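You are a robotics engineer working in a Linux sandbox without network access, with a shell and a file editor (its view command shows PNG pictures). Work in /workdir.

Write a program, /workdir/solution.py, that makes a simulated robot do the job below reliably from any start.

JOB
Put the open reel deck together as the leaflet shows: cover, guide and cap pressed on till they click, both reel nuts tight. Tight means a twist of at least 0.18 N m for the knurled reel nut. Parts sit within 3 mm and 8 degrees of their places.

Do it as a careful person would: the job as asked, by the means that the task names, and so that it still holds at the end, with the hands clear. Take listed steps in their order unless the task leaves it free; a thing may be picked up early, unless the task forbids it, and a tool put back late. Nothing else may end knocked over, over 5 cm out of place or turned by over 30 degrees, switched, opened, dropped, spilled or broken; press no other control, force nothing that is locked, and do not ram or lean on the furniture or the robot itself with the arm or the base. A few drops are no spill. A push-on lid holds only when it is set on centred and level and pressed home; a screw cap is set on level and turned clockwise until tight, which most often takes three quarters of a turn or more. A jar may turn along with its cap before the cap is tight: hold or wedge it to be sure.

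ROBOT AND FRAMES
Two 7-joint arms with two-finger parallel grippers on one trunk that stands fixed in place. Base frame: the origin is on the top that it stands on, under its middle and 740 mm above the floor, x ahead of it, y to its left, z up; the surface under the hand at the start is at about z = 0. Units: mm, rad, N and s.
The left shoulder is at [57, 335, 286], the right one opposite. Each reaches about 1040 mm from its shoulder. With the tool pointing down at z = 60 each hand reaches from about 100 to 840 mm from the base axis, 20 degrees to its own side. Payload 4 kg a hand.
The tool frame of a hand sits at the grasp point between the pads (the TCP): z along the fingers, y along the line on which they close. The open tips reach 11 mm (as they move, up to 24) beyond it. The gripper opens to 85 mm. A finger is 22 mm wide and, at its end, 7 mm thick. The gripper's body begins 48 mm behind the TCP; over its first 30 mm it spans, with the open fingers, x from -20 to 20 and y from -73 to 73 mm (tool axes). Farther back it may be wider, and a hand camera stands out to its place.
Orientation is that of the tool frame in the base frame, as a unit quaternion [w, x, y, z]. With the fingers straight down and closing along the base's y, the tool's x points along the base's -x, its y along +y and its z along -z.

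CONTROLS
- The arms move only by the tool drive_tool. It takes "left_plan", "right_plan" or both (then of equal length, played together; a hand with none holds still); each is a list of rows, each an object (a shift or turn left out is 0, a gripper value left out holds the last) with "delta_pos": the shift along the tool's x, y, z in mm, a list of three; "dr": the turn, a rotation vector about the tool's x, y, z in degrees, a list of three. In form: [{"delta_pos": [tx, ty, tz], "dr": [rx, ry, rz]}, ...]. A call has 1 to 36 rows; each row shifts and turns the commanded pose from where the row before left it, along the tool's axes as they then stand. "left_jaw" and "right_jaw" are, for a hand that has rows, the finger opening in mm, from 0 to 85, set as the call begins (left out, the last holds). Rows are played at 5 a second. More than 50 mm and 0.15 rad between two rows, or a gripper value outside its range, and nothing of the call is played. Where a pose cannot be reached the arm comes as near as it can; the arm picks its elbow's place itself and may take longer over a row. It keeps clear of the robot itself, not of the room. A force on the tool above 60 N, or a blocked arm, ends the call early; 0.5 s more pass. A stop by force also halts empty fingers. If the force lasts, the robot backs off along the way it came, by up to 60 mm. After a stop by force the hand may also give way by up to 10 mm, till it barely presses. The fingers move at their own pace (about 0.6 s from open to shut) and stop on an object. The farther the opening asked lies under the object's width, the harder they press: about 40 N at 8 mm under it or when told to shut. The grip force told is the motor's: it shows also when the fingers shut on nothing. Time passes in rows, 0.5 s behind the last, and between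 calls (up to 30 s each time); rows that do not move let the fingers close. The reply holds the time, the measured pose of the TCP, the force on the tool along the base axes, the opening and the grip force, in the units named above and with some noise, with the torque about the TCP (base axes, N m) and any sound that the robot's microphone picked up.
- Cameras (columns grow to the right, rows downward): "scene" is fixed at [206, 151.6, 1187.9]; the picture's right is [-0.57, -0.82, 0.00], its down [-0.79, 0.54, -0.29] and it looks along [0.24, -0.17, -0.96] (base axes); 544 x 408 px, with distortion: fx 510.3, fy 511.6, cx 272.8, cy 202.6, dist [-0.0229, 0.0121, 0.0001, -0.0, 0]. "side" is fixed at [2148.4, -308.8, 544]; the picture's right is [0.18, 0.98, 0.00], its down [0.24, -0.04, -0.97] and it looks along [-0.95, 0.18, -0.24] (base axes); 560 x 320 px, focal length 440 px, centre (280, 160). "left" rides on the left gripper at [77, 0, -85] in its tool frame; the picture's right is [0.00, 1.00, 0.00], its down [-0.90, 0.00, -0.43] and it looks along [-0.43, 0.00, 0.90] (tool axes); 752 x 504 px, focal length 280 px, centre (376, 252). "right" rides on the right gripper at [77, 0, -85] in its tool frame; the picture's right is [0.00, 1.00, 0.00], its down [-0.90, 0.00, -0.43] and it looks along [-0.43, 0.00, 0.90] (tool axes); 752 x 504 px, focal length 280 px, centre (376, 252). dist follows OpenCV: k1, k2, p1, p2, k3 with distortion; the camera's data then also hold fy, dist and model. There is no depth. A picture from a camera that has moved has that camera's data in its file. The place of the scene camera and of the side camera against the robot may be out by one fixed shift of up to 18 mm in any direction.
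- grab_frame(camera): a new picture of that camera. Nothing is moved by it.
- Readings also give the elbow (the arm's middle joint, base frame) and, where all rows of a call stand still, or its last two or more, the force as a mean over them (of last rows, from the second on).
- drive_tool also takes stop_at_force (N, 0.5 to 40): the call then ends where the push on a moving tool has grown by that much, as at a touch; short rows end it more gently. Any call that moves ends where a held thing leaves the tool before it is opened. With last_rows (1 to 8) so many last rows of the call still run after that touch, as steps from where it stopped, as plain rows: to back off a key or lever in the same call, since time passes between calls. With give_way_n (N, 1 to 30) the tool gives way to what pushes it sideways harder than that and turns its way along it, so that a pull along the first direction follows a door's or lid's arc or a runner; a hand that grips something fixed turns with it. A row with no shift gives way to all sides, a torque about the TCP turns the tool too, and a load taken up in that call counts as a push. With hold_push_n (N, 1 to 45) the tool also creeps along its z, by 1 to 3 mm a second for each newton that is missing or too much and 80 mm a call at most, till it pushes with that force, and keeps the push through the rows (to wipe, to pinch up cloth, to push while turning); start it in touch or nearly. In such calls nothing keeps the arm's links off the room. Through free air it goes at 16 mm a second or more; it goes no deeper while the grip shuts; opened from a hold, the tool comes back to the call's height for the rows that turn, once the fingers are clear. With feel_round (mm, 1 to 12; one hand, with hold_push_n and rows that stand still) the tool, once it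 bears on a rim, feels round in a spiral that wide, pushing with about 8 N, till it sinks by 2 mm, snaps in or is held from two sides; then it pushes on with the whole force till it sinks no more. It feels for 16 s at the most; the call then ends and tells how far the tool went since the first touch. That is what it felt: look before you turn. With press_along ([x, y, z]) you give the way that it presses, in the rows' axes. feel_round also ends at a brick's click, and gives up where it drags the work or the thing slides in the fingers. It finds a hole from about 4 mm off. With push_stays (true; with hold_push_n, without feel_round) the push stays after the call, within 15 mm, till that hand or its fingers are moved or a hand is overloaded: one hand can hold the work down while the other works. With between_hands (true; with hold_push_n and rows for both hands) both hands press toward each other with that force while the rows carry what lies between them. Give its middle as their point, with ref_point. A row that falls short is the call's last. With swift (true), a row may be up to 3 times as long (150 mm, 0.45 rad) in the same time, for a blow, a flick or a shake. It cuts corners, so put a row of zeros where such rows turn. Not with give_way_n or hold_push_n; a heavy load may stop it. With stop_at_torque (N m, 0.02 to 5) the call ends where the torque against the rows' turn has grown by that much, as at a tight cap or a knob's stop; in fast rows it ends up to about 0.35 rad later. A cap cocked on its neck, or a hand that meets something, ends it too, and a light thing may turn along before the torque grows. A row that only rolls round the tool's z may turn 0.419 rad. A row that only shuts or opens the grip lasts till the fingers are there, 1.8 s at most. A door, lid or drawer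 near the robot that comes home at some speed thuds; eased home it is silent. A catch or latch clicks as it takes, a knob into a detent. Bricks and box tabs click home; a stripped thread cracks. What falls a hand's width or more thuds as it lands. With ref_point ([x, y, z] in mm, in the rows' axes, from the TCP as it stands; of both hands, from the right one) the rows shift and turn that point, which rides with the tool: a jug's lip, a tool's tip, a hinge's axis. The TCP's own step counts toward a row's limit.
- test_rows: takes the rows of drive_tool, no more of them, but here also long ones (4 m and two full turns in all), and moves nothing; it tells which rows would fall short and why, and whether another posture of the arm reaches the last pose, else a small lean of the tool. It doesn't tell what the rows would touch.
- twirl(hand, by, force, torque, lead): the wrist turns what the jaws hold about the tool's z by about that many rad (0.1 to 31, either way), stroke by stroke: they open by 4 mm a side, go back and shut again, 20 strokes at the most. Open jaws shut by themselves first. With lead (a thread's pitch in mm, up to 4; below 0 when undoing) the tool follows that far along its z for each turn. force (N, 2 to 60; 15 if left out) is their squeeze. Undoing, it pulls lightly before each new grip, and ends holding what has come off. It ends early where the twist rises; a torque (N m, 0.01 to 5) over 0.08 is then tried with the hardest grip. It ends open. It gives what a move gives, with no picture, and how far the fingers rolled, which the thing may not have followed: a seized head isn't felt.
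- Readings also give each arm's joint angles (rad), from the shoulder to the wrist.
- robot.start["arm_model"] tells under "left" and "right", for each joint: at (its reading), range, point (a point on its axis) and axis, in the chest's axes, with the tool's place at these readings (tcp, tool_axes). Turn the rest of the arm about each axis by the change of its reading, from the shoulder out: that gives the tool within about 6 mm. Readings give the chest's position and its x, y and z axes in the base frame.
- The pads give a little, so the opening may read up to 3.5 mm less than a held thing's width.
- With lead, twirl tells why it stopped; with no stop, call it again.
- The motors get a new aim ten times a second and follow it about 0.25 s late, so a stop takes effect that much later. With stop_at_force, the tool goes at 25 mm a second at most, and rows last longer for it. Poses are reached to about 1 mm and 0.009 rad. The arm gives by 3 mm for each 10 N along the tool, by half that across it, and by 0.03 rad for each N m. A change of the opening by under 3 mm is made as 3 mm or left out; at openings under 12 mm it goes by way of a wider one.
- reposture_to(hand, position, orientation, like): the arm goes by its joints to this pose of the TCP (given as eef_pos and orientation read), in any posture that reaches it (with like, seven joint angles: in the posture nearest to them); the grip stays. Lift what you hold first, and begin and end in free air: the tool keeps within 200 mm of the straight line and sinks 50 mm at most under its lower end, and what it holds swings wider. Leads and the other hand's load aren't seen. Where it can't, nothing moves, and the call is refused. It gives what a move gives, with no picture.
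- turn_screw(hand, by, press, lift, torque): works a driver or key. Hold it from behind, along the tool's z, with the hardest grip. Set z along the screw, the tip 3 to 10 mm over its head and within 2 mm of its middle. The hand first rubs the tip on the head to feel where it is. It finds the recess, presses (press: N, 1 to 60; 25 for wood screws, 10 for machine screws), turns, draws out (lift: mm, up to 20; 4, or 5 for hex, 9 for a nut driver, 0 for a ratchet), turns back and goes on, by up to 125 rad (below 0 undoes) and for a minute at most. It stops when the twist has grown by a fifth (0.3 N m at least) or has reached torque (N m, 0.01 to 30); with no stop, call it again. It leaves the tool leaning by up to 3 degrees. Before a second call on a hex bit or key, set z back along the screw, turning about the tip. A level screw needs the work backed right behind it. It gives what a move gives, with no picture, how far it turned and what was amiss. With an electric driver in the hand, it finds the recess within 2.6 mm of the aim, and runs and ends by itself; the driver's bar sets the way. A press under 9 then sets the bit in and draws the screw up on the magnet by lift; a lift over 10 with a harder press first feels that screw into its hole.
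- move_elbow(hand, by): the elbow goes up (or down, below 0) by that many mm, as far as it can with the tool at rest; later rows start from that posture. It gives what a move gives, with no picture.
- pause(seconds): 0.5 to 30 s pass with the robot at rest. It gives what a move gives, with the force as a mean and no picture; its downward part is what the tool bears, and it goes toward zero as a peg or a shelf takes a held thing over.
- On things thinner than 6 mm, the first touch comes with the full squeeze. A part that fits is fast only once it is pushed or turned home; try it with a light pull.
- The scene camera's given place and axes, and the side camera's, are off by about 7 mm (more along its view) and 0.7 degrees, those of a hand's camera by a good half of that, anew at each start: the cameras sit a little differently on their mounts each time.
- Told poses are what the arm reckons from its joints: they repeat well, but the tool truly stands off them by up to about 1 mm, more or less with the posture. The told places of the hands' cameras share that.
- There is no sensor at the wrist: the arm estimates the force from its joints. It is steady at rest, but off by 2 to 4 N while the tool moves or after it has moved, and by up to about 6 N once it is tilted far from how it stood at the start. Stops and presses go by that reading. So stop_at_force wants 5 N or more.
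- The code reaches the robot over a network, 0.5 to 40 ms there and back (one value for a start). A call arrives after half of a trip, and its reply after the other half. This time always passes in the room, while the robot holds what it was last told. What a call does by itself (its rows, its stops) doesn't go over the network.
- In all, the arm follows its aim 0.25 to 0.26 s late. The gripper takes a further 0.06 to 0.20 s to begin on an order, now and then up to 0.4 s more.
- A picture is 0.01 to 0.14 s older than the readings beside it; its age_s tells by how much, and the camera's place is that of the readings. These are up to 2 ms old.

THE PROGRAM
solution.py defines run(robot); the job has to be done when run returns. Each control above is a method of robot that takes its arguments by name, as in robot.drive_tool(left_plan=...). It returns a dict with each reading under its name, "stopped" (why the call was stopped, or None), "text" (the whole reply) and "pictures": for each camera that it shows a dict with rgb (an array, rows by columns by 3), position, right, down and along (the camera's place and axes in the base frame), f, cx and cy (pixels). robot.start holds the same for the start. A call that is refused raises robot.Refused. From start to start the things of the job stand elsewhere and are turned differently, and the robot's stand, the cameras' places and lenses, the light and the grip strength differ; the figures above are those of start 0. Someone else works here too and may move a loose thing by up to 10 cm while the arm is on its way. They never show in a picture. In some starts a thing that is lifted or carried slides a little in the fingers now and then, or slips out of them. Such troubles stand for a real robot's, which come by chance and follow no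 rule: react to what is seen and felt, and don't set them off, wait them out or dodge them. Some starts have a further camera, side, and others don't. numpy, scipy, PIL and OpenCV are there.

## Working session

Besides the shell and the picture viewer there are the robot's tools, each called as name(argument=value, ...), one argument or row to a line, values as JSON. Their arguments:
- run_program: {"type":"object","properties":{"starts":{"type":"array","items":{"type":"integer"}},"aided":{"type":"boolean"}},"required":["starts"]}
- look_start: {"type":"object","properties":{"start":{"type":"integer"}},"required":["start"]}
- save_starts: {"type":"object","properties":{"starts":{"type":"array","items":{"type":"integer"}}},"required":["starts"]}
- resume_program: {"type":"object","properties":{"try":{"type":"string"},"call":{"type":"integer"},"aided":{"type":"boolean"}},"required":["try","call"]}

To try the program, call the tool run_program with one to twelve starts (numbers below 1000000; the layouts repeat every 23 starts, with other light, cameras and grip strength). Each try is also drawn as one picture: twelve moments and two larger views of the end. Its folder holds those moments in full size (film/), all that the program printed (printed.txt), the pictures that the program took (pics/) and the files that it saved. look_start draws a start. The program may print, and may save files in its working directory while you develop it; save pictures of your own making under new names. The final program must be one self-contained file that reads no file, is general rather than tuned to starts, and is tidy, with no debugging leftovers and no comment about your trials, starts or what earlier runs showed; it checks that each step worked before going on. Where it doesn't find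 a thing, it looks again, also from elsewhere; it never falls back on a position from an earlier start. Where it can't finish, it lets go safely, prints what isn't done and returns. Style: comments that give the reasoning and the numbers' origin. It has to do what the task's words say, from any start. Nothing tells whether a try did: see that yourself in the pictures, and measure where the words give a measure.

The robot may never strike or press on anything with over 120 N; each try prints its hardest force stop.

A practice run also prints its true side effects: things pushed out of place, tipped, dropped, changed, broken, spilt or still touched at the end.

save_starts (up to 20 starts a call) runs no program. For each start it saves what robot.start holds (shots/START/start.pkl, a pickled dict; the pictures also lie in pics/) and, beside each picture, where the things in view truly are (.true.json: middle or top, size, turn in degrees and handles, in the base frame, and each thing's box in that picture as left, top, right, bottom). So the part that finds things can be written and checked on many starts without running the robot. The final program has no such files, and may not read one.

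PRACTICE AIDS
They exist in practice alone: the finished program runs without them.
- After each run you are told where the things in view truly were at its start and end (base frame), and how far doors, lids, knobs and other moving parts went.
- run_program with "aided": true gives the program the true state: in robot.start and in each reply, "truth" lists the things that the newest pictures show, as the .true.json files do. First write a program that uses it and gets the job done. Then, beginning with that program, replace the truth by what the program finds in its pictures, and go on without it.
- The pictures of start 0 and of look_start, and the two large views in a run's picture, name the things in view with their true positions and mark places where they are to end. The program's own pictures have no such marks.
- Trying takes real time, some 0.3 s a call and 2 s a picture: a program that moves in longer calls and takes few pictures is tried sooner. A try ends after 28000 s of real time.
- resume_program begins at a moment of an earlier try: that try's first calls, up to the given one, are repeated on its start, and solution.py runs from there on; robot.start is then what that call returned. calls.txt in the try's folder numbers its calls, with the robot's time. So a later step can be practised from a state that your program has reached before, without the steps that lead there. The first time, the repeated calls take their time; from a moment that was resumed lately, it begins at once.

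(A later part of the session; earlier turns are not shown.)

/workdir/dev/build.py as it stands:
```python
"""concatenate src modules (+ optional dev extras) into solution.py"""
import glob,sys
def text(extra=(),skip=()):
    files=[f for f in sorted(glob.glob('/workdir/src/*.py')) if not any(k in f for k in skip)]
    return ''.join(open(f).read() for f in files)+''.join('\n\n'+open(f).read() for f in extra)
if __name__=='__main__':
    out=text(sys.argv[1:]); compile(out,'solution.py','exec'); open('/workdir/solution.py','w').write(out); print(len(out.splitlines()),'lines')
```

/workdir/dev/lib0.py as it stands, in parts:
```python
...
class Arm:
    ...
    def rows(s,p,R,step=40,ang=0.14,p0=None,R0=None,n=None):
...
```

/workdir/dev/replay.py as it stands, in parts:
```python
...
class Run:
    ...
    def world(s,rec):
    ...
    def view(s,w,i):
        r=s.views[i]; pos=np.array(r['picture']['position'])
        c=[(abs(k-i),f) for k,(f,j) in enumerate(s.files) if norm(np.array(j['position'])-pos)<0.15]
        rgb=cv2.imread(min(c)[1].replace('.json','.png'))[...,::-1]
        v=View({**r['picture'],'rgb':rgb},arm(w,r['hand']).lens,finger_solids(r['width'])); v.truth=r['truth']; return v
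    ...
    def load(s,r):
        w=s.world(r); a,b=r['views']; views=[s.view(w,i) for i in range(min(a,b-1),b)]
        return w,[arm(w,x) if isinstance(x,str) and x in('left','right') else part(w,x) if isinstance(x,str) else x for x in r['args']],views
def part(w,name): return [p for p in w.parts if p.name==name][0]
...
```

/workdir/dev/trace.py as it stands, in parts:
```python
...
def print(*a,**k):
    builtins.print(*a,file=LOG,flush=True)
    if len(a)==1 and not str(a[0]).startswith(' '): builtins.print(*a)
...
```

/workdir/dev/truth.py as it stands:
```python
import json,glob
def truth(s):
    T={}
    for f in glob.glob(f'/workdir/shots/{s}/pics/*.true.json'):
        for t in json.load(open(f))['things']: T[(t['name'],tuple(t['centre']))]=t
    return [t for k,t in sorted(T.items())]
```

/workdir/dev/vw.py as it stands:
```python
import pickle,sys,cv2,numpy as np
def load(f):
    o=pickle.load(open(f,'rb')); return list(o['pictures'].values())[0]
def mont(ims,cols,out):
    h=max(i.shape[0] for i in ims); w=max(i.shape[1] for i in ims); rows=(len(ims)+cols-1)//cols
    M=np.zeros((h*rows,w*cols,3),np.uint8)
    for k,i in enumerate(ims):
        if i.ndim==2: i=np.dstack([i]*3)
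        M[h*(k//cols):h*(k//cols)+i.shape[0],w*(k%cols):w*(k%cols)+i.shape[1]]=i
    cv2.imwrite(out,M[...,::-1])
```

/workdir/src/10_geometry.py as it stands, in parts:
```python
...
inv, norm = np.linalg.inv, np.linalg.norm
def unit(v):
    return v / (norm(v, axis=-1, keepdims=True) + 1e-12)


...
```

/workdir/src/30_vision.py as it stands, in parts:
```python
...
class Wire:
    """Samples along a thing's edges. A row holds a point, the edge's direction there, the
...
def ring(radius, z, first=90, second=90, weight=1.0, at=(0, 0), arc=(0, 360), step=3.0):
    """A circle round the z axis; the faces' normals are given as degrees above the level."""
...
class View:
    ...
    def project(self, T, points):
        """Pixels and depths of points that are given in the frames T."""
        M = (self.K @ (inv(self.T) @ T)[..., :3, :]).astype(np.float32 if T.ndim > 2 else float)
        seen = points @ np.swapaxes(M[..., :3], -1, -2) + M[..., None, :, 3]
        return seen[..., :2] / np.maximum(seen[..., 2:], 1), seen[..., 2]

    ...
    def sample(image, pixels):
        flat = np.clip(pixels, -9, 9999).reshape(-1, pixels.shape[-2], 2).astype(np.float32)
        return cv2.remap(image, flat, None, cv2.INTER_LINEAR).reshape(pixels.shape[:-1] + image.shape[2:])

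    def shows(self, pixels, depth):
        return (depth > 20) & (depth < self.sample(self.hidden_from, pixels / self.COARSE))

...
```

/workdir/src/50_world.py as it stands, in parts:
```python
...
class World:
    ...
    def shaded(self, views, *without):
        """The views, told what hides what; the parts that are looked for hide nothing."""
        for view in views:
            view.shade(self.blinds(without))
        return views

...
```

```bash
cd /workdir; cat src/80_handling.py src/90_job.py
```

```text
# ---------------------------------------------------------------------------
# Picking parts up and fitting them.
# ---------------------------------------------------------------------------

TOUCH = 8               # N: twice what the force reading is off by
CLICK_PUSHES = (20, 30, 42)     # N: push fits go home under 6 to 30
TWIST = 0.3             # N m for the nuts, which have to hold 0.18
LEAD = 1.0              # mm a turn of their thread


def last_look(arm, part):
    """Before the fingers go in: is the part still there? If so, its pose is corrected by this nearest view."""
    views = arm.world.shaded([arm.look()], part)
    if views[0].shows(*views[0].project(part.T, part.kind.balls[:, :3])).mean() < 0.4:
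        return True
    (T,), (score,) = improved(part, [part.T], views, np.array([1, 1, 0.2, 0, 0, 0.04]))
    if score < HINT or gap(T, part.T)[0] > 3:
        return False
    part.T, _ = refine(part.kind.wire, part.T, views, (0.7, 0.7, 0.2, 0, 0, 0.02), (4, 2.5, 1.5))
    return True


def pick(plan, part):
    """Take the part as planned, and lift it clear."""
    arm, held_at = plan.arm, inv(part.T) @ plan.T
    arm.grip(plan.opening)
    arm.travel(backed_off(plan.T))
    before = part.T
    if last_look(arm, part):
        T = part.T @ held_at
    else:   # one view may deceive, so a part that several find in its old place is taken after all
        if not inspect(arm, part, before):
            part.lose(before)
        if part.T is None or norm(part.T[:3, 3] - before[:3, 3]) > 2 or part.kind in (COVER, REEL):
            raise Trouble(f'the {part.name} has been moved')
        T = plan.T
        arm.travel(backed_off(T))
    part.shunned.append(T)
    part.seen_by = None
    arm.glide(backed_off(T, 28))
    arm.trim(backed_off(T, 28))
    if arm.glide(T, 4, stop_at_force=TOUCH + 2) and gap(arm.T, T)[0] > 2.5:
        arm.glide(backed_off(T))
        raise Trouble(f'the fingers met something on their way to the {part.name}')
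    arm.shut()
    askew = 2.5 if plan.goal == SEAT else 6     # a part that jams askew is wider, but can still be set down
    if not part.kind.least_width < arm.width < plan.width + askew:
        arm.release(plan.opening)
        raise Trouble(f'the fingers did not shut properly on the {part.name}')
    way_up = through(arm.aim, lift_off(arm.world, part) @ T, 5)
    arm.held, arm.in_hand, part.T = part, inv(plan.grasp), None
    if arm.drive(way_up, stop_at_force=2 * TOUCH):
        arm.release(plan.opening)
        raise Trouble(f'the {part.name} does not come free')
    part.shunned, part.cornered = [], False


def drag(arm, part, T, shift):
    """Draw the part along under the shut tips, whose pads grip better than the table does."""
    arm.grip(0)
    arm.travel(backed_off(pose(6 * Z) @ T))
    arm.glide(pose(6 * Z) @ T, 4, stop_at_force=TOUCH)
    arm.glide(pose(-3 * Z) @ T, 3, stop_at_force=TOUCH)
    arm.glide(pose(shift) @ arm.aim, 4, hold_push_n=TOUCH, press_along=(-arm.aim[2, :3]).tolist())
    arm.glide(backed_off(arm.aim))
    part.lose(pose(shift) @ part.T)


def check_hold(arm, view):
    """Measure how the part sits in the fingers. It can slide along the pads and turn between them.
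    One view hardly tells how far away a small part is, or how it tilts: so the least slide that
    fits is taken, and downward rather than sideways."""
    part, views = arm.held, arm.world.shaded([view])
    x, z, angle = grid(np.arange(-9, 9.1, 1.5), np.arange(-9, 12.1, 1.5), np.arange(-32, 33, 4) * DEG).T
    pivot = pose(14 * Z)
    poses = arm.T @ pivot @ pose(x[:, None] * X + z[:, None] * Z) @ turn(Y, angle) @ inv(pivot) @ arm.in_hand
    shift = poses[:, :3, 3] - (arm.T @ arm.in_hand)[:3, 3]
    scores = match(part.kind.wire, poses, views, 1.5) / part.kind.usual
    best = np.argmax(scores - np.abs(shift) @ (0.06, 0.06, 0.025) - 1.2 * np.abs(angle))
    if scores[best] > HINT:
        T, _ = refine(part.kind.wire, poses[best], views, (0.6, 0.6, 0.6, 0.01, 0.01, 0.02), (3, 1.5))
        sight = unit(T[:3, 3] - view.T[:3, 3])
        if part.kind is not REEL:
            T[:3, 3] -= sight * (sight @ (T - poses[best])[:3, 3])
        T[2, 3] = min(T[2, 3], (arm.T @ arm.in_hand)[2, 3] + 1)     # nothing slides upward
        arm.in_hand = inv(arm.T) @ T


def check_deck(arm, view):
    """Measure the deck once more: its marks are seen from nearer than in the survey, and in the
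    posture that counts. Where they are hidden, what this arm saw sitting on the same post tells
    nearly as much. Returns the correction, or None if the marks are not where they were."""
    view.shade([part.solid() for part in arm.world.known()] + [arm.held.kind.body.moved(arm.T @ arm.in_hand)])
    T, share = refine(DECK_FINE, arm.deck, [view], (0.5, 0.5, 0, 0, 0, 0.002))
    if share < 0.4 and view.outline(DECK_FINE, arm.deck)[2].sum() > 30:
        return None
    if share > 0.6:
        return T @ inv(arm.deck)
    offsets = [(part.T - arm.deck @ part.seat.T)[:3, 3] * (1, 1, 0) for part in arm.world.parts
               if part.fitted and part.seen_by is arm and part.seat.at == arm.held.seat.at]
    return pose(sum(offsets, np.zeros(3)) / (len(offsets) + 0.7))


def bring(arm, plan):
    """Carry the part over its place for the plan's goal; or, if it has slid too far for that, over
    a spot on the plate. Returns the goal and the part's pose there."""
    part = arm.held
    for _ in range(4):
        grasp = inv(arm.in_hand)
        pitch = np.arccos(np.clip(-grasp[2, 2], -1, 1)) / DEG
        fits = {SEAT: plan.goal == SEAT and pitch < part.kind.most_pitch + 6, UPRIGHT: pitch < 68,
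                LYING: 50 < pitch < 145, INVERTED: pitch > 120}
        choices = ((goal, choose_placing(arm, part, grasp, plan.width, goal, arm.q, arm.aim))
                   for goal in GOALS if fits[goal])
        goal, P = next(((goal, P) for goal, P in choices if P is not None), (None, None))
        if goal is None:
            break
        arm.travel(pose(20 * Z) @ hover(part, goal) @ P @ grasp)
        view = arm.look()
        check_hold(arm, view)
        correction = check_deck(arm, view)
        if correction is None and follow_deck(arm):
            continue
        if np.less(gap(inv(grasp), arm.in_hand), (3, 5 * DEG)).all():
            return goal, P if correction is None else correction @ P
    raise Trouble(f'there is no way to put the {part.name} down')


def lower(arm, goal, P):
    """Lower the part from its waiting place to the pose P and 4 mm on, till it touches."""
    over = hover(arm.held, goal) @ P @ inv(arm.in_hand)
    arm.drive(straight(arm.aim, over, 8) + [over] * 2)
    arm.trim(over, 0.3)
    arm.glide(pose(-4 * Z * (goal == SEAT)) @ P @ inv(arm.in_hand), 2, stop_at_force=TOUCH)


def push_down(arm, force, **options):
    return arm.drive([arm.aim] * 8, hold_push_n=force, press_along=(-arm.aim[2, :3]).tolist(), **options)


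def press_home(arm, forces):
    """Push ever harder till the snap is heard."""
    for force in forces:
        if not arm.snapped:
            push_down(arm, force)


def tighten(arm, nut):
    """Screw down the nut between the fingers, which is at that pose; returns whether it came to be
    tight. Its thread is 6 turns long. Every two turns the hand is set on its axis again, for it
    drifts. The twist reads noisily, so a stop is followed by another stroke to make sure."""
    start = np.r_[nut[:2, 3], arm.T[2, 3]]

    def centre(turns):
        arm.glide(frame(start - min(turns, 5) * LEAD * Z, -Z, arm.T[:3, 0]), 2, stop_at_force=TOUCH)

    def twirl(angle):
        return arm.call('twirl', hand=arm.hand, by=angle, lead=LEAD, torque=TWIST, force=15)['stopped']
    if norm(start - arm.T[:3, 3]) > 1.5:
        arm.grip(NUT.width + 8)
        centre(0)
    for turns in range(2, 12, 2):
        if stopped := twirl(4 * np.pi):
            twirl(1)
            slip = re.search(r'slip, at about ([\d.]+)', stopped)
            return float(slip[1]) > 0.8 * TWIST if slip else 'torque asked for' in stopped
        centre(turns)
    return False


def feel_for_hole(arm):
    """Rub the held part round on the post that it bears on; returns whether it sank."""
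    touched = arm.T
    if 'it sank' in (push_down(arm, 10, feel_round=3) or ''):
        return True
    if touched[2, 3] - arm.T[2, 3] < 1.5:
        arm.glide(touched, 2)
    return False


def put_on(arm, P):
    """Get the held part onto its post, which has two edges to catch on: its tip, and the shoulder
    under its peg or thread. The part's height is known to 2 mm. A reel, held at its rim, would not
    bear being rubbed round, so it is lowered afresh 1 mm to each side."""
    part, sank = arm.held, False

    def is_caught(slack=0):
        return not arm.snapped and (arm.T @ arm.in_hand)[2, 3] - P[2, 3] > part.seat.entered + slack
    arm.snapped = False
    lower(arm, SEAT, P)
    if part.kind is REEL:
        seated = P @ inv(arm.in_hand)
        for side in (X, -X, Y, -Y):
            if is_caught():
                arm.glide(pose(side + (arm.T[2, 3] - seated[2, 3] + 3) * Z) @ seated, 1)
                arm.glide(pose(side - 4 * Z) @ seated, 2, stop_at_force=TOUCH)
    elif is_caught(-1.5):
        sank = feel_for_hole(arm)
        if sank and is_caught(2):
            feel_for_hole(arm)
    if is_caught(2 * sank):
        arm.glide(hover(part, SEAT) @ P @ inv(arm.in_hand), 5)
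        raise Trouble(f'the {part.name} does not go onto its post')


def confirm(arm, part, P, fast):
    """See where the part is that was let go at P. It is fitted if it is in its seat, and fast."""
    part.T = P
    if not inspect(arm, part, P, expected=True):
        part.lose(P)
    else:
        part.fitted = fast and part.is_near_seat(arm.deck, 2.5)


def deliver(arm, plan):
    """Bring the held part to its seat or to a spot on the plate, and let it go."""
    part = arm.held
    goal, P = bring(arm, plan)
    fast = goal == SEAT
    if goal != SEAT:
        lower(arm, goal, P)
    else:
        put_on(arm, P)
        if part.seat.clicks:
            press_home(arm, CLICK_PUSHES[:2])
        elif part.kind is NUT:
            arm.held = None     # the fingers open and shut from here on
            fast = tighten(arm, arm.T @ arm.in_hand)
    wide, tight = (part.kind.opening(plan.width, tight) for tight in (False, True))
    has_room = clearance(balls_at(arm.T, hand_balls(wide)), arm.world.obstacles(arm, [part])) > 1
    arm.release(wide if has_room else tight)
    confirm(arm, part, P, fast and (arm.snapped or not part.seat.clicks))


def make_fast(arm, part):
    """Finish a part that may sit loose on its post: grip a nut anew, or press a push fit with the
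    shut tips. One that is in its seat and takes the hardest push without a snap had snapped before."""
    arm.take_turn()
    width, opening, depth = (NUT.width, NUT.width + 12, 9) if part.kind is NUT else (0, 0, 0)
    top = pose(part.T[:3, 3] + (part.kind.height / 2 - depth + tip(width)) * Z)
    poses = top @ turn(Z, np.arange(0, 360, 30) * DEG) @ turn(Y, np.pi)
    cost = strain(arm, poses) + crowding(poses, jaw_balls(width, opening), arm.world.obstacles(arm, [part]))
    arm.grip(opening)
    arm.travel(*(backed_off(poses[i], 25) for i in cheapest(cost)))
    arm.snapped = False
    arm.glide(backed_off(arm.aim, -25), 3, stop_at_force=TOUCH)
    if part.kind is NUT:
        fast = tighten(arm, part.T)
    else:
        press_home(arm, CLICK_PUSHES[1:])
    arm.release(opening)
    confirm(arm, part, part.T, part.kind is not NUT or fast)


# ---------------------------------------------------------------------------
# The job.
# ---------------------------------------------------------------------------

def measure(arm, part):
    """Have that arm take a close look of its own at the part, for each arm reckons a little differently."""
    arm.take_turn()
    if part.seen_by is not arm and not inspect(arm, part, part.T):
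        part.lose(part.T)
        raise Trouble(f'the {part.name} is not where it was')


def measured_plan(arm, part, goals):
    measure(arm, part)
    return plan_pick(arm, part, goals)


def best_plan(world, part, goals=GOALS):
    """The nearer arm's plan, unless that is dear and the other arm has a cheaper one."""
    first, second = sorted(world.arms_near(part.T[:3, 3]), key=lambda arm: arm is not part.seen_by)
    plan = measured_plan(first, part, goals)
    if plan and plan.cost < 7:
        return plan
    second.take_turn()
    other = plan_pick(second, part, goals)
    if other and (plan is None or other.cost < plan.cost - 2):
        return measured_plan(second, part, goals) or measured_plan(first, part, goals)
    return plan and measured_plan(first, part, goals)


def next_part(world):
    """The part whose turn it is. Within a step, a reel that lies on the deck goes first, for it is
    under the other one's place."""
    waiting = [part for part in world.parts if not part.fitted]
    return min(waiting, key=lambda part: (part.step, part.T is None or part.T[2, 3] < PLATE), default=None)


def carry_out(plan, part):
    """Pick the part and deliver it; if that keeps failing, set it down for a fresh grip."""
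    pick(plan, part)
    for _ in range(3):
        try:
            return deliver(plan.arm, plan)
        except Trouble as trouble:
            if plan.arm.held is None:
                raise
            print(f'{trouble}; trying again')
    plan.goal = UPRIGHT
    deliver(plan.arm, plan)


def make_room(world, part):
    """No hand gets at the part. One after the other: try the grips that have failed once more; move
    a reel that is beside it onto the deck; allow grips with next to no room; draw it elsewhere."""
    if part.shunned:
        part.shunned = []
        return
    for reel in world.known([part]):
        if reel.kind is REEL and not reel.fitted and reel.T[2, 3] < PLATE and gap(reel.T, part.T)[0] < 160:
            if plan := best_plan(world, reel, [UPRIGHT]):
                return carry_out(plan, reel)
    part.cornered = not part.cornered
    if not part.cornered:
        for arm in world.arms_near(part.T[:3, 3]):
            arm.take_turn()
            if plan_drag(arm, part):
                measure(arm, part)
                if way := plan_drag(arm, part):
                    return drag(arm, part, *way)
        raise Trouble(f'no hand gets at the {part.name}')


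def advance(world, part, attempt):
    """One action for the sake of that part. If it sits loose on its post, it is by turns made fast
    as it is, and taken off and put on again."""
    if part.T is None:
        track_down(world, part)
    if attempt % 2 == 0 and (part.seat.clicks or part.kind is NUT) and part.is_near_seat(world.deck, part.seat.entered):
        make_fast(part.seen_by or world.arms_near(part.T[:3, 3])[0], part)
    elif plan := best_plan(world, part):
        carry_out(plan, part)
    else:
        make_room(world, part)


def let_go(world):
    """Set down whatever a hand still holds, gently and where it is."""
    for arm in world.arms:
        if arm.held:
            arm.glide(pose(-(arm.T @ arm.in_hand)[2, 3] * Z) @ arm.aim, 4, stop_at_force=TOUCH)
            arm.release(arm.width + 10)


def run(robot):
    world = World()
    world.arms = [Arm(robot, hand, world) for hand in ('right', 'left')]
    try:
        survey(robot, world)
        picks = collections.Counter()
        while part := next_part(world):
            picks[part] += 1
            if picks[part] > 14:
                raise GiveUp(f'the {part.name} could not be fitted')
            try:
                advance(world, part, picks[part])
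            except Trouble as trouble:
                print(f'{trouble}; trying again')
                let_go(world)
    except (GiveUp, Trouble) as trouble:
        print(trouble)
    for arm in world.arms:
        arm.retire()
    missing = [part.name for part in world.parts if not part.fitted]
    print('Not done: ' + ', '.join(missing) if missing else 'The deck is put together.')
```

```bash
cd /workdir; cat dev/s2.py dev/replay.py dev/trace.py
```

```text
# collect cap cases: (run, record index, pose, is_true)
exec(open('/workdir/dev/replay.py').read())
import multiprocessing,os
def work(d):
    R=Run(d.split('/')[-2]); out=[]
    for i,r in enumerate(R.rec):
        try:
            if r['fn']=='inspect' and r['args'][1]=='roller cap':
                w,args,views=R.load(r); cap=args[1]; found=sightings(w,cap,disc(args[2][:3,3],14,2),views,FALLEN); idx=list(range(*r['views']))
            elif r['fn']=='sightings' and r['args'][0]=='roller cap' and r['views'][1]>20:
                w,args,views=R.load(r); cap=args[0]; found=sightings(w,cap,disc(args[1],135,3),views,FALLEN,6); idx=list(range(*r['views']))
            else: continue
        except Exception as e: continue
        tr=[t for v in views for t in v.truth or [] if t['name']=='roller cap']
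        for T,s in found: out.append(dict(run=R.dir.split('/')[-1],rec=i,fn=r['fn'],idx=idx,T=T,score=s,truth=tr[-1] if tr else None))
    return out
if __name__=='__main__':
    ds=[d for d in sorted(glob.glob('/workdir/runs/0[12][0-9]_*/trace.pkl')) if int(d.split('/')[-2][:3])>=17]
    with multiprocessing.Pool(2) as p: res=sum(p.map(work,ds,1),[])
    pickle.dump(res,open('/tmp/capcases.pkl','wb')); print(len(res))
exec(open('/workdir/dev/viz.py').read())
class Run:
    def __init__(s,name):
        s.dir=glob.glob(f'/workdir/runs/{name}')[0]; D=pickle.load(open(s.dir+'/trace.pkl','rb')); s.rec,s.views=D['rec'],D['views']
        s.files=[(f,json.load(open(f))) for f in sorted(glob.glob(s.dir+'/pics/*_left.json')+glob.glob(s.dir+'/pics/*_right.json')) if '/000_' not in f]
        s.start=pickle.load(open('/workdir/shots/0/start.pkl','rb')) if 'start' not in D else D['start']
    def world(s,rec):
        st=rec['state']; w=World(); w.deck,w.leaflet,w.boards=st['deck'],st['leaflet'],list(st['boards'])
        for p,(T,f,l,sh) in zip(w.parts,st['parts']): p.T,p.fitted,p.last_seen,p.shunned=T,f,l,sh
        class R: start=s.start
        w.arms=[Arm(R,h,w) for h in ('right','left')]
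        for a,d in zip(w.arms,st['arms']):
            a.lens.mount,a.lens.gains=d['mount'],d['gains']
            for k in ('deck','T','aim','q','width','jaw','in_hand'): setattr(a,k,d[k])
            a.held=part(w,d['held']) if d['held'] else None
        return w
    def view(s,w,i):
        r=s.views[i]; pos=np.array(r['picture']['position'])
        c=[(abs(k-i),f) for k,(f,j) in enumerate(s.files) if norm(np.array(j['position'])-pos)<0.15]
        rgb=cv2.imread(min(c)[1].replace('.json','.png'))[...,::-1]
        v=View({**r['picture'],'rgb':rgb},arm(w,r['hand']).lens,finger_solids(r['width'])); v.truth=r['truth']; return v
    def find(s,fn,n=None):
        return [r for r in s.rec if r['fn']==fn and (n is None or r['views'][1]==n)]
    def case(s,fn,n):
        r=s.find(fn,n)[0]; return s.load(r)
    def load(s,r):
        w=s.world(r); a,b=r['views']; views=[s.view(w,i) for i in range(min(a,b-1),b)]
        return w,[arm(w,x) if isinstance(x,str) and x in('left','right') else part(w,x) if isinstance(x,str) else x for x in r['args']],views
def part(w,name): return [p for p in w.parts if p.name==name][0]
def arm(w,h): return w.arms[h=='left']
def label(im,t): cv2.putText(im,str(t),(2,12),0,0.42,(255,255,0)); return im
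import pickle, time, copy
import builtins
LOG=open('log.txt','w')
def print(*a,**k):
    builtins.print(*a,file=LOG,flush=True)
    if len(a)==1 and not str(a[0]).startswith(' '): builtins.print(*a)
np.set_printoptions(precision=1,suppress=True,linewidth=200)
KINDS={'head cover':COVER,'rubber pinch roller':ROLLER,'brass tape guide':GUIDE,'roller cap':CAP,'reel platter':PLATTER,'knurled reel nut':NUT,'silver tape reel':REEL,'empty red reel':REEL}
S=dict(hole=0,truth=None,n=0,rec=[],views=[],t0=time.process_time())
def tilt(T): return round(np.degrees(np.arccos(np.clip(T[2,2],-1,1))))
def vs(part,T):
    c=[t for t in S['truth'] or [] if KINDS.get(t['name']) is part.kind and (part.kind is not REEL or part.name[:3] in t['name'])]
    if not c or T is None: return ''
    t=min(c,key=lambda t:norm(np.array(t['centre'])-T[:3,3])); return f"true-est {np.array(t['centre'])-T[:3,3]} tilt {t['tilt']}"
def state(world):
    return dict(deck=world.deck,leaflet=world.leaflet,boards=list(world.boards),parts=[(p.T,p.fitted,p.last_seen,list(p.shunned)) for p in world.parts],
      arms=[dict(deck=a.deck,mount=a.lens.mount,gains=a.lens.gains,T=a.T,aim=a.aim,q=a.q,width=a.width,jaw=a.jaw,held=a.held and a.held.name,in_hand=a.in_hand) for a in world.arms])
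_look=Arm.look
def look(self):
    r=self.robot.grab_frame(camera=self.hand); S['truth']=r.get('truth'); S['n']+=1; p=r['pictures'][self.hand]
    S['views'].append(dict(picture={k:v for k,v in p.items() if k!='rgb'},hand=self.hand,width=self.width,truth=S['truth']))
    return View(p,self.lens,finger_solids(self.width))
Arm.look=look
def wrap(name,after,record=False):
    f=globals()[name]
    def g(*a,**k):
        w=a[0] if isinstance(a[0],World) else a[0].world if isinstance(a[0],Arm) else a[0].arm.world if isinstance(a[0],Plan) else None
        n=S['n']; st=state(w) if record else None
        try: r=f(*a,**k)
        finally:
            if record: S['rec'].append(dict(fn=name,state=st,views=(n,S['n']),args=[x.name if isinstance(x,Part) else x.hand if isinstance(x,Arm) else x if isinstance(x,np.ndarray) else None for x in a]))
        after(r,*a,**k); return r
    globals()[name]=g
def now(arm): return f"t{arm.reply['time']:.0f} #{S['n']}"
def rel(arm,part): P=inv(arm.deck@part.seat.T)@arm.T@arm.in_hand; return f'{P[:3,3]} F {arm.force}'
_s=sightings
def sightings(world,part,spots,views,ways,count=1):
    t=time.process_time(); r=_s(world,part,spots,views,ways,count); S['last']=[float(round(float(s),2)) for _,s in r]
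    if count>1:
        S['rec'].append(dict(fn='sightings',state=state(world),views=(S['n']-2,S['n']),args=[part.name,spots.mean(0)]))
        print('  search',part.name,spots.mean(0)[:2],S['last'],r and vs(part,r[0][0]),f"#{S['n']} cpu {time.process_time()-t:.0f}")
    return r
_h=open_end
def open_end(*a):
    r=_h(*a); S['hole']=round(r,1); return r
_ts=take_stock
def take_stock(w,*a):
    keep=S['last']; before=[p.T for p in w.parts]; _ts(w,*a); S['last']=keep
    for p,T in zip(w.parts,before):
        if T is not None and p.T is not None and gap(T,p.T)[0]>4: print('   neighbour moved',p.name,round(gap(T,p.T)[0]),vs(p,p.T))
wrap('inspect',lambda r,arm,part,T,**k:print(f"  inspect {arm.hand[0]} {part.name} {r} {S['last']} n{S['n']-S['rec'][-1]['views'][0]}",*([f"shift {gap(T,part.T)[0]:.1f} tilt {tilt(part.T)}",f"hole {S['hole']}"*(part.kind in(CAP,GUIDE,COVER))] if r else []),vs(part,part.T if r else T),now(arm)),True)
wrap('plan_pick',lambda r,arm,part,goals=None:print(f'{part.name}: {arm.hand}',r and f"{r.goal} pitch {180-tilt(r.grasp)} w {r.width:.0f}/{r.opening:.0f} cost {r.cost:.0f}"),True)
_ll=last_look
def last_look(arm,part):
    T=part.T; r=_ll(arm,part)
    if not r or gap(T,part.T)[0]>1.2: print('  last look',r,part.T[:3,3]-T[:3,3],vs(part,part.T),now(arm))
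    return r
wrap('last_look',lambda *a:None,True)
_ch=check_hold
def check_hold(arm,view):
    G=arm.in_hand; S['part']=arm.held; _ch(arm,view)
    print(f'  hold w {arm.width} d {arm.in_hand[:3,3]-G[:3,3]} r {np.degrees(rotvec(arm.in_hand@inv(G)))}',vs(arm.held,arm.T@arm.in_hand),now(arm))
wrap('check_hold',lambda *a:None,True)
wrap('check_deck',lambda r,arm,view:print('  deck NOT SEEN' if r is None else f'  deck d {place(inv(arm.deck@arm.held.seat.T)@r@arm.deck@arm.held.seat.T,0,0,0)[:2]}'))
wrap('lower',lambda r,arm,goal,P:print(f'  lower {goal}',(inv(P)@arm.T@arm.in_hand)[:3,3] if goal!=SEAT else rel(arm,S['part']),'touch'*bool(arm.reply['stopped'])))
wrap('push_down',lambda r,arm,force,**k:print(f'  {"feel" if k else "push"} {force}',rel(arm,S['part']),'SNAP'*arm.snapped,(arm.reply['stopped'] or '').split('): ')[-1].split('; the comm')[0][:150]))
_call=Arm.call
def call(self,control,**k):
    try: return _call(self,control,**k)
    finally:
        r=self.reply; heard=[l for l in r['text'].split('\n') if l.startswith('heard') and 'snap' not in l]
        if heard: print('  ',heard,now(self))
        if r['stopped'] and control!='twirl' and 'feel_round' not in k and not ('stop_at_force' in k and 'as much as was asked' in r['stopped']): print('   STOP',r['stopped'][:150],self.force,now(self))
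        if control=='twirl': print('  twirl',rel(self,S['part']),r.get('fingers rolled'),r['stopped'])
Arm.call=call
wrap('survey',lambda r,robot,world:print('survey missing',[p.name for p in world.parts if p.T is None],now(world.arms[0]),'cpu',round(time.process_time()-S['t0'])))
_run=run
def run(robot):
    try: _run(robot)
    finally:
        pickle.dump(dict(rec=S['rec'],views=S['views'],start={k:v for k,v in robot.start.items() if k!='pictures'}),open('trace.pkl','wb')); print(f"cpu {round(time.process_time()-S['t0'])} pics {S['n']}")
```

```bash
cd /workdir; cat src/75_planning.py
```

```text
# ---------------------------------------------------------------------------
# Choosing how to take a part and where to bring it. A grasp's pitch is the angle between the
# fingers and the part's axis. Costs are in no unit; 1 is about as bad as 15 degrees of pitch.
# ---------------------------------------------------------------------------

# Where a part is brought: to its seat, or onto the deck's plate for a better grip. The hand can't
# lean by much more than 60 degrees, so a part that lies on its head is turned in two steps.
SEAT, UPRIGHT, LYING, INVERTED = GOALS = 'seat', 'upright', 'lying', 'inverted'
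TILTS = {UPRIGHT: [0], LYING: [90, -90], INVERTED: [180]}
SPARE_SPOTS = [(0, 5), (0, 80), (122, -60), (-125, -45)]    # free plate, the last two even with the reels on
REEL_SPOT = (0, 98)     # a reel that is in the way lies here clear of the platters, 32 mm over the edge
APPROACH = 45           # mm of straight way along the fingers, to a part and away from it
MOST_FALL = 8           # mm that a part may sink between the pads when it is let go
LEAST_BEARING = 5.5     # mm of a part's height that have to lie between the pads
LEAST_ROOM = 1.8        # the hand stands within about 1 mm of where it is told


@functools.lru_cache(None)
def grasps(kind):
    """The ways to hold a part: tool poses in its frame, widths, pitches (degrees), how much of
    its height bears on the pads, and costs. Each turns about a pivot on the pads, 8 mm behind the
    tips, which lies at some height on the part's axis or up to 7.5 mm aside of it."""
    if kind is REEL:    # pinched at the rim, with one finger in a window
        spin, side, pitch, height = grid([30, 150, 270], [90, 270], np.arange(-30, 31, 15), [1, 3, 5, 7]).T
        aside, width = 0 * spin, np.full(len(spin), kind.width)
        pivot = turn(Z, spin * DEG) @ pose(58.5 * X + height[:, None] * Z) @ turn(Z, side * DEG)
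    else:
        spins = np.arange(0, 360, 15 if kind.body.is_round else 90)
        spin, pitch, height, aside = grid(spins, np.arange(-165, 181, 15), np.arange(-12, 19, 1.5),
                                          [-7.5, -5.5, -3, 0, 3, 5.5, 7.5]).T
        pivot = turn(Z, spin * DEG) @ pose(aside[:, None] * X + height[:, None] * Z)
        width = np.where((spin % 180 > 0) & (not kind.body.is_round), 2 * kind.body.half[0], kind.width)
    # How much of the part's height bears on a pad (22 by 38 mm), 1.5 mm or more inside its edges?
    up = np.linspace(-0.5, 0.5, 25)[:, None] * kind.height - height
    sin, cos = np.sin(pitch * DEG), np.cos(pitch * DEG)
    across, deep = aside * cos + up * sin, aside * sin - up * cos
    bearing = ((np.abs(across) <= 9.5) & (deep <= 6.5) & (deep >= -28)).mean(0) * kind.height
    cost = 0.5 * (min(kind.height, 16) - bearing).clip(0) + np.abs(aside) / 4 + (width > kind.width)
    keep = (bearing >= LEAST_BEARING) & (deep.mean(0) > -11) & (aside * sin >= 0) & (np.abs(across.mean(0)) < 8.5)
    poses = pivot @ turn(Y, np.pi + pitch * DEG) @ pose((8 - tip(width))[:, None] * Z)
    return poses[keep], width[keep], np.abs(pitch[keep]), bearing[keep], cost[keep]


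@functools.lru_cache(None)
def jaw_balls(width, opening):
    """The hand at that opening, and its pads once more as they are when shut on width."""
    return np.vstack([hand_balls(opening), *(as_balls(pad.skin(8)) for pad in finger_solids(width)[0:5:4])])


def crowding(poses, balls, solids, least=LEAST_ROOM):
    """The cost of the hand's nearness to things: inf where it would touch. What the tips stand
    just above is harmless, so the cost is taken with the hand 4 mm higher."""
    cost, free = np.full(len(poses), np.inf), np.arange(len(poses))
    for some in (balls[::7], balls):
        free = free[clearance(balls_at(poses[free], some), solids, 3) > least]
    cost[free] = 0.8 * (6 - clearance(balls_at(pose(4 * Z) @ poses[free], balls), solids, 6))
    return cost


def strain(arm, poses):
    """The cost of a pose near the ends of the reach, or with the hand far from upright."""
    out = norm(arm.chain.reach(poses), axis=-1)
    margin = np.minimum(out - REACH[0], FULL_REACH - out)
    lean = np.arccos(np.clip(-poses[:, 2, 2], -1, 1)) / DEG
    cost = (25 - margin).clip(0) / 15 + lean / 30 + (lean - 45).clip(0) / 8
    return np.where((margin > 0) & (lean < 68), cost, np.inf)


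def backed_off(T, distance=APPROACH):
    return T @ pose(-distance * Z)


def lift_off(world, part):
    """The shifts at the corners of a part's way up: out sideways if it lies under a reel, 3 mm away
    from what it stands against unless it is on a post, and up till nothing is near it."""
    aside, centre = np.zeros(3), part.T[:3, 3]
    for reel in world.known([part]):
        if reel.kind is REEL and reel.T[2, 3] > centre[2] + 15:
            points = move(part.T, part.kind.balls[:, :3]) - reel.T[:3, 3]
            under = REEL.body.half[0] + 6 - norm(points[:, :2], axis=1).min()
            aside += max(0, under) * unit((centre - reel.T[:3, 3]) * (1, 1, 0))
    solids, heights = world.fixtures() + [other.solid() for other in world.known([part])], np.arange(10, 101, 5)
    play = [0] if min(solid.distance(*centre) for solid in solids) < 3 else [0, -3, 3]
    shifts = (aside + grid(play, play, heights)).reshape(-1, len(heights), 3)
    room = clearance(balls_at(pose(shifts) @ part.T, part.kind.balls), solids, 10)
    best = room.clip(None, 3).sum(1).argmax()
    height = max([20 if part.kind is REEL else 40, *heights[room[best] < 8]]) + 5
    aside = shifts[best, 0] * (1, 1, 0)
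    return pose([5 * Z, 5 * Z + aside, height * Z + aside])


def through(start, corners, step):
    poses = [start]
    for corner in corners:
        poses += straight(poses[-1], corner, step)
    return poses[1:]


def pad_corners(width):
    """The corners of the pads' ends, in the tool frame."""
    return np.stack([np.stack([x + 0 * width, y * width / 2, tip(width)], -1)
                     for x in (-11, 11) for y in (-1, 1)], -2)


def placings(arm, part, grasp, width, goal):
    """The poses at which the part may be let go for goal, the hand holding it at grasp; how far
    it then falls; and the hand's pose for the grip after that."""
    if goal == SEAT:
        poses = arm.deck @ part.seat.T @ turn(Z, np.array(part.kind.turns) * DEG)
        return poses, np.zeros(len(poses)), poses @ grasp
    level = turn(Z, np.arctan2(grasp[0, 1], grasp[1, 1]))       # makes the fingers' line level
    poses, falls, regrips = [], [], []
    for u, v in [REEL_SPOT] if part.kind is REEL else SPARE_SPOTS:
        for tilt in TILTS[goal]:
            R = turn(Y, tilt * DEG) @ level
            height = -move(R, part.kind.balls[:, :3])[:, 2].min()
            fall = max(0, 2.3 - height - move(R @ grasp, pad_corners(width))[:, 2].min())   # pads off the plate
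            spot = arm.deck @ pose((u, v, height + fall)) @ turn(Z, np.arange(0, 360, 30) * DEG)
            poses.append(spot @ R)
            falls += [fall] * len(spot)
            regrips.append(spot @ turn(Z, np.pi * (tilt < 0)) @ turn(Y, (225 if tilt else 180) * DEG) @ pose(-30 * Z))
    return np.concatenate(poses), np.array(falls), np.concatenate(regrips)


def hover(part, goal):
    """The shift from where a part is put to where it waits: 8 mm over its post, or the plate."""
    return pose((8 + (part.seat.rise if goal == SEAT else 0)) * Z)


def choose_placing(arm, part, grasp, width, goal, q, start):
    """The best of placings to which the arm finds a way from start; or None."""
    solids = arm.world.obstacles(arm, [part])
    poses, falls, regrips = placings(arm, part, grasp, width, goal)
    tools = poses @ grasp
    cost = strain(arm, tools) + strain(arm, regrips) + np.where(falls < MOST_FALL, 0, np.inf)
    hand, load = jaw_balls(width, part.kind.opening(width, tight=True)), balls_at(inv(grasp), part.kind.balls)
    if goal != SEAT:    # with room around it for the next grip
        beside = [solid for solid in solids if solid.high[2] > PLATE + 6]
        room = clearance(balls_at(tools, load), beside, 30)
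        cost += np.where(room > 3, (30 - room) / 10, np.inf)
    for hands in [tools] if goal in (SEAT, UPRIGHT) else [tools, regrips]:
        cost[np.isfinite(cost)] += crowding(hands[np.isfinite(cost)], hand, solids)
    cost -= 0.4 * (tools[:, :3, 0] * unit(arm.chain.reach(tools) * (1, 1, 0))).sum(1)   # the roll in mid range
    fit = (i for i in cheapest(cost)
           if all(arm.chain.posture(T) is not None for T in (tools[i], regrips[i])))
    for i in itertools.islice(fit, 6):
        over = pose(20 * Z) @ hover(part, goal) @ tools[i]
        way = np.array(through(over, [tools[i], backed_off(tools[i])], 15))
        if np.isfinite(crowding(way, hand, solids)).all():
            route = arm.route(over, q, start, np.vstack([hand, load]), solids)
            postures = route and arm.follow(q, route + list(way))
            if postures:
                return poses[i]
    return None


class Plan:
    """How one arm takes a part (at the pose T, to hold it at grasp), and where to."""

    def __init__(self, arm, T, grasp, width, opening, goal, cost):
        self.arm, self.T, self.grasp, self.width, self.opening = arm, T, grasp, width, opening
        self.goal, self.cost = goal, cost


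def options(arm, part, goals, solids, least):
    """Yields the plans whose grasp is clear, the cheapest first; clearances are dear, so they are
    measured batch by batch as their turn comes."""
    kind = part.kind
    held_at, widths, pitches, bearings, costs = grasps(kind)
    corners = pad_corners(widths)
    # For its seat, the pads have to end 2 mm short of the part's foot; by how much do they miss that?
    past = (2 - kind.height / 2 - move(held_at, corners)[..., 2].min(1)).clip(0)
    costs = costs + np.where((pitches > 90) & kind.either_way_up, np.inf, 0)
    extras = {SEAT: np.where((pitches <= kind.most_pitch) & ((past == 0) | (kind is REEL)), pitches / 15, np.inf),
              UPRIGHT: np.where((pitches <= 60) & (past < MOST_FALL - 1), 8 + pitches / 30 + 0.7 * past, np.inf),
              LYING: np.where((pitches > 60) & (pitches <= 135), 22 + pitches / 30, np.inf),
              INVERTED: np.where(pitches >= 135, 36, np.inf)}
    floor = move(part.T, kind.balls[:, :3])[:, 2].min() if kind is not REEL else 0
    alike = [part.T, part.T @ turn(X, np.pi)] if kind in (ROLLER, PLATTER) else [part.T]
    if part.cornered and kind not in (COVER, REEL):     # finer steps round its axis
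        alike = [T @ turn(Z, degrees * DEG) for T in alike for degrees in (0, 5, 10)]
    # In a corner the hand may come 10 degrees askew, for a light part rights itself between the pads.
    manners = [(0, False, 0), (0, True, 1.5)] + [(10, False, 6), (-10, False, 6)] * (kind is not REEL)
    waiting = []
    for T, (skew, tight, surcharge) in itertools.product(alike, manners):
        tools = T @ held_at @ pose(15 * Z) @ turn(X, skew * DEG) @ pose(-15 * Z)
        slope = np.abs(tools[:, 2, 1])      # of the fingers' line
        total = costs + surcharge + strain(arm, tools) + slope
        total[bearings - widths / 2 * np.sin(abs(skew) * DEG) < LEAST_BEARING] = np.inf     # one pad stands higher
        total[(slope > 0.7) | (move(tools, corners)[..., 2].min(1) < floor + 1)] = np.inf
        for goal in goals:
            cost = total + extras[goal]
            waiting += [Plan(arm, tools[i], held_at[i], widths[i], kind.opening(widths[i], tight), goal, cost[i])
                        for i in np.flatnonzero(np.isfinite(cost))]
    waiting.sort(key=lambda plan: plan.cost)
    ready = []
    while waiting or ready:
        if ready and (not waiting or ready[0].cost <= waiting[0].cost):
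            yield ready.pop(0)
            continue
        batch, waiting = waiting[:150], waiting[150:]
        for jaws in {(plan.width, plan.opening) for plan in batch}:
            group = [plan for plan in batch if (plan.width, plan.opening) == jaws]
            for plan, cost in zip(group, crowding(np.array([p.T for p in group]), jaw_balls(*jaws), solids, least)):
                plan.cost += cost
        ready = sorted(ready + [plan for plan in batch if np.isfinite(plan.cost)], key=lambda plan: plan.cost)


def plan_pick(arm, part, goals=GOALS):
    """The cheapest plan for that arm whose whole way is clear; None if there is none."""
    solids, way_up, failed = arm.world.obstacles(arm, [part]), lift_off(arm.world, part), []
    least = 0.2 if part.cornered else LEAST_ROOM     # the fingers go in slowly and stop at a touch
    for plan in options(arm, part, goals, solids, least):
        T, hand = plan.T, jaw_balls(plan.width, plan.opening)
        if (any(other.goal == plan.goal and np.less(gap(T, other.T), (3.5, 0.01)).all() for other in failed)
                or any(np.less(gap(T, other), (12, 0.4)).all() for other in part.shunned)):
            continue
        inward, outward = straight(backed_off(T), T, 10), through(T, way_up @ T, 10)
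        if not np.isfinite(crowding(np.array(inward + outward), hand, solids, least)).all():
            continue
        route = arm.route(backed_off(T), balls=hand) if arm.chain.posture(T) is not None else None
        postures = route and arm.follow(arm.q, route + inward + outward)
        if postures and choose_placing(arm, part, plan.grasp, plan.width, plan.goal,
                                       postures[-1], outward[-1]) is not None:
            return plan
        failed.append(plan)
    return None


def plan_drag(arm, part):
    """How the shut tips can press on the part's top and draw it to where it has more room and is
    nearer at hand: the hand's pose on it and the shift; None if they can't."""
    world, centre, foot = arm.world, part.T[:3, 3], move(part.T, part.kind.balls[:, :3])[:, 2].min()
    solids, hand = world.obstacles(arm, [part]), hand_balls(0)
    length, heading = grid([35, 70], np.arange(0, 360, 20) * DEG).T
    shifts = length[:, None] * turn(Z, heading)[:, :3, 0]
    ways = pose(np.linspace(0, 1, 12)[:, None, None] * shifts + 2 * Z)
    room = clearance(balls_at(ways @ part.T, part.kind.balls), [s for s in solids if s.high[2] > foot + 3], 35)
    step_down = (foot - ground(world, centre + shifts)[0]).clip(0)
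    too_far = (norm(centre + shifts - arm.chain.shoulder, axis=1) - 800).clip(0)
    cost = (35 - room[-1]) / 5 + length / 40 + step_down / 6 + too_far / 15
    cost[(room.min(0) < min(0, room[0, 0]) - 0.5) | (step_down > 30)] = np.inf
    # A leaning hand bears on the lower edge of its tips, 11 mm from their middle; that would catch in a hole.
    leans = np.arange(-60, 61, 15) if part.kind is COVER or abs(part.T[2, 2]) < 0.7 else np.zeros(1)
    azimuth, lean, off = grid(np.arange(0, 360, 20) * DEG, leans * DEG, [-6, 0, 6]).T
    leaning = turn(Z, azimuth) @ turn(Y, np.pi + lean) @ pose((11 * np.sign(lean) + off)[:, None] * X - tip(0) * Z)
    for i in cheapest(cost):
        # Pressed behind its middle, a standing part is less apt to tip over.
        above = centre + 100 * Z - 0.6 * part.kind.body.half[1] * abs(part.T[2, 2]) * unit(shifts[i])
        poses = pose(above - part.solid().entry(above, -Z) * Z) @ leaning
        total = sum(strain(arm, T) + crowding(T, hand, solids) for T in ways[[0, 5, -1], i, None] @ poses)
        for T in poses[cheapest(total + np.abs(off))[:6]]:
            over, end = backed_off(pose(6 * Z) @ T), pose(shifts[i]) @ T
            route, way = arm.route(over, balls=hand), through(over, [T, end, backed_off(end)], 15)
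            if route and np.isfinite(crowding(np.array(way), hand, solids)).all() and arm.follow(arm.q, route + way):
                return T, shifts[i]
    return None
```

```bash
cd /workdir; cat dev/viz.py; cat > dev/s3.py <<'EOF'
# contrast cue for the cap
exec(open('/workdir/dev/replay.py').read())
import collections
C=pickle.load(open('/tmp/capcases.pkl','rb'))
runs={}
out=[]
inner=Wire(ring(1.5,6.3,step=1.5),ring(3.5,6.2,step=1.5),ring(5.5,6,step=1.5),ring(7.3,5.6,75,75,step=1.5),*(ring(9.4,z,0,0,step=1.5) for z in (-4.5,-2,0.5,3)),ring(2,-6.5,-90,-90,step=1.5),ring(5,-6.5,-90,-90,step=1.5),ring(7.5,-6.5,-90,-90,step=1.5))
for c in C:
    R=runs.get(c['run']) or runs.setdefault(c['run'],Run(c['run']))
    key=(c['run'],c['rec'])
    if runs.get('key')!=key:
        w=R.world(R.rec[c['rec']]); views=w.shaded([R.view(w,i) for i in c['idx']],part(w,'roller cap')); runs['key']=key
    T=c['T']; t=c['truth']
    d=norm(np.array(t['centre'])-T[:3,3]) if t else 999
    feats=[]; crops=[]
    for v in views:
        px,depth=v.project(T,inner.points)
        eye=v.eye(T); n=inner.rows[:,6:9]
        facing=(unit(eye-inner.points)*n).sum(1)
        ok=(facing>0.35)&v.shows(px,depth)
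        if ok.sum()<15: continue
        L=np.log(v.sample(v.rgb.astype(np.float32)*v.lens.gains.astype(np.float32),px).mean(1)+0.05)[ok]
        feats.append((L.std(),np.percentile(L,90)-np.percentile(L,10),np.exp(np.median(L))-0.05,depth.mean()))
        p,dd=v.project(T,np.zeros((1,3))); r=max(8,16*v.K[0,0]/dd[0])
        M=np.array([[32/r,0,32-p[0,0]*32/r],[0,32/r,32-p[0,1]*32/r]])
        crops.append(cv2.warpAffine(v.rgb,M,(64,64),flags=cv2.INTER_CUBIC))
    out.append(dict(c,d=d,feats=np.array(feats),crops=crops))
pickle.dump(out,open('/tmp/capfeat.pkl','wb'))
EOF
time OMP_NUM_THREADS=1 python3 dev/s3.py
```

```text
import sys; sys.path.insert(0,'/workdir/dev')
import build,time,pickle,glob,json; exec(build.text(skip=['90_']))
from vw import mont
from truth import truth
np.set_printoptions(precision=2,suppress=True,linewidth=200)
def draw(view,items,k=1,im=None):
    im=cv2.resize(view.rgb,None,fx=k,fy=k,interpolation=cv2.INTER_CUBIC) if im is None else im
    for wire,T,col in items:
        px,al,w=view.outline(wire,T)
        for p,a,ww in zip(px,al,w):
            if ww>0:
                c=(p+0.5)*k-0.5; cv2.line(im,tuple(np.int32((c-a*1.5)*16)),tuple(np.int32((c+a*1.5)*16)),col,1,cv2.LINE_AA,4)
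    return im
def yaw(T): return np.degrees(np.arctan2(T[1,0],T[0,0]))
def tpose(t): return pose(t['centre'])@turn(Z,t['yaw']*DEG)
def tget(T,name): return [t for t in T if t['name']==name]
def toview(rec,lens):
    v=View({**rec['picture'],'rgb':cv2.imdecode(rec['picture']['rgb'],1)},lens,finger_solids(rec['width'])); v.rec=rec; return v
def survey(path):
    D=pickle.load(open(path,'rb')); D['lens']={}
    for h in ('right','left'):
        L=D['lens'][h]=Lens(); L.mount=D[h+'_mount']
        for k in ('_deck','_side'): D[h+k]=[toview(r,L) for r in D[h+k]]
        white_balance(D[h+'_T'],D[h+'_deck'],L)
    return D
KINDS={'head cover':COVER,'rubber pinch roller':ROLLER,'brass tape guide':GUIDE,'roller cap':CAP,'reel platter':PLATTER,'knurled reel nut':NUT,'silver tape reel':REEL,'empty red reel':REEL}
def crop(v,p,mm=24,n=190,items=()):
    px,d=v.project(np.eye(4),np.array([p],float)); r=mm*279.9/d[0]; k=n/(2*r)
    M=np.array([[k,0,n/2-k*px[0,0]],[0,k,n/2-k*px[0,1]]]); im=cv2.warpAffine(v.rgb,M,(n,n),flags=cv2.INTER_CUBIC)
    for wire,T,col in items:
        q,al,w=v.outline(wire,T)
        for a,b,ww in zip(q@M[:,:2].T+M[:,2],al,w):
            if ww>0: cv2.line(im,tuple(np.int32((a-b*2)*16)),tuple(np.int32((a+b*2)*16)),col,1,cv2.LINE_AA,4)
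    return im
real	0m57.087s
user	0m55.196s
sys	0m1.286s
```

```bash
cd /workdir; cat > dev/s4.py <<'EOF'
exec(open('/workdir/dev/replay.py').read())
F=pickle.load(open('/tmp/capfeat.pkl','rb'))
for fn in ('inspect','sightings'):
    for nm,sel in (('true',lambda c:c['d']<7),('false',lambda c:c['d']>14)):
        cs=[c for c in F if c['fn']==fn and sel(c) and len(c['feats']) and c['score']>0.4]
        a=np.array([[c['score'],c['feats'][:,0].mean(),c['feats'][:,1].mean(),c['feats'][:,2].mean()] for c in cs])
        print(fn,nm,len(cs)); 
        if len(cs): print(np.percentile(a,[0,5,25,50,75,95,100],axis=0).T)
fs=sorted([c for c in F if c['d']>14 and len(c['feats']) and c['score']>0.5],key=lambda c:-c['score'])[:40]
ts=sorted([c for c in F if c['d']<7 and len(c['feats'])],key=lambda c:c['feats'][:,0].mean())[:20]
ims=[]
for c in fs+ts:
    im=np.hstack([cv2.resize(x,(96,96)) for x in (c['crops']*2)[:2]]).copy()
    cv2.putText(im,f"{c['run'][9:]} {c['fn'][0]} {c['score']:.2f} sd{c['feats'][:,0].mean():.2f} z{c['T'][2,3]:.0f}",(2,10),0,0.36,(255,255,0) if c['d']>14 else (0,255,0)); ims.append(im)
mont(ims,6,'/workdir/v/a.png')
EOF
python3 dev/s4.py
```

```text
inspect true 147
[[0.69 0.8  0.88 0.97 1.05 1.17 1.29]
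 [0.24 0.3  0.33 0.36 0.39 0.42 0.46]
 [0.52 0.62 0.9  1.   1.08 1.17 1.3 ]
 [0.36 0.51 0.6  0.64 0.68 0.74 0.94]]
inspect false 11
[[0.4  0.4  0.42 0.47 0.5  0.74 0.85]
 [0.03 0.04 0.06 0.15 0.17 0.46 0.46]
 [0.08 0.09 0.16 0.33 0.4  0.72 1.03]
 [0.37 0.48 0.72 0.92 0.96 1.01 1.02]]
sightings true 19
[[0.48 0.61 0.81 0.89 0.99 1.24 1.29]
 [0.22 0.24 0.28 0.34 0.36 0.42 0.42]
 [0.33 0.44 0.76 0.89 0.99 1.07 1.14]
 [0.45 0.47 0.64 0.68 0.73 0.83 0.88]]
sightings false 109
[[0.4  0.42 0.45 0.56 0.66 0.79 0.86]
 [0.01 0.04 0.09 0.16 0.3  0.44 0.61]
 [0.04 0.08 0.2  0.35 0.66 1.1  1.39]
 [0.3  0.41 0.53 0.73 0.91 1.13 1.38]]
```

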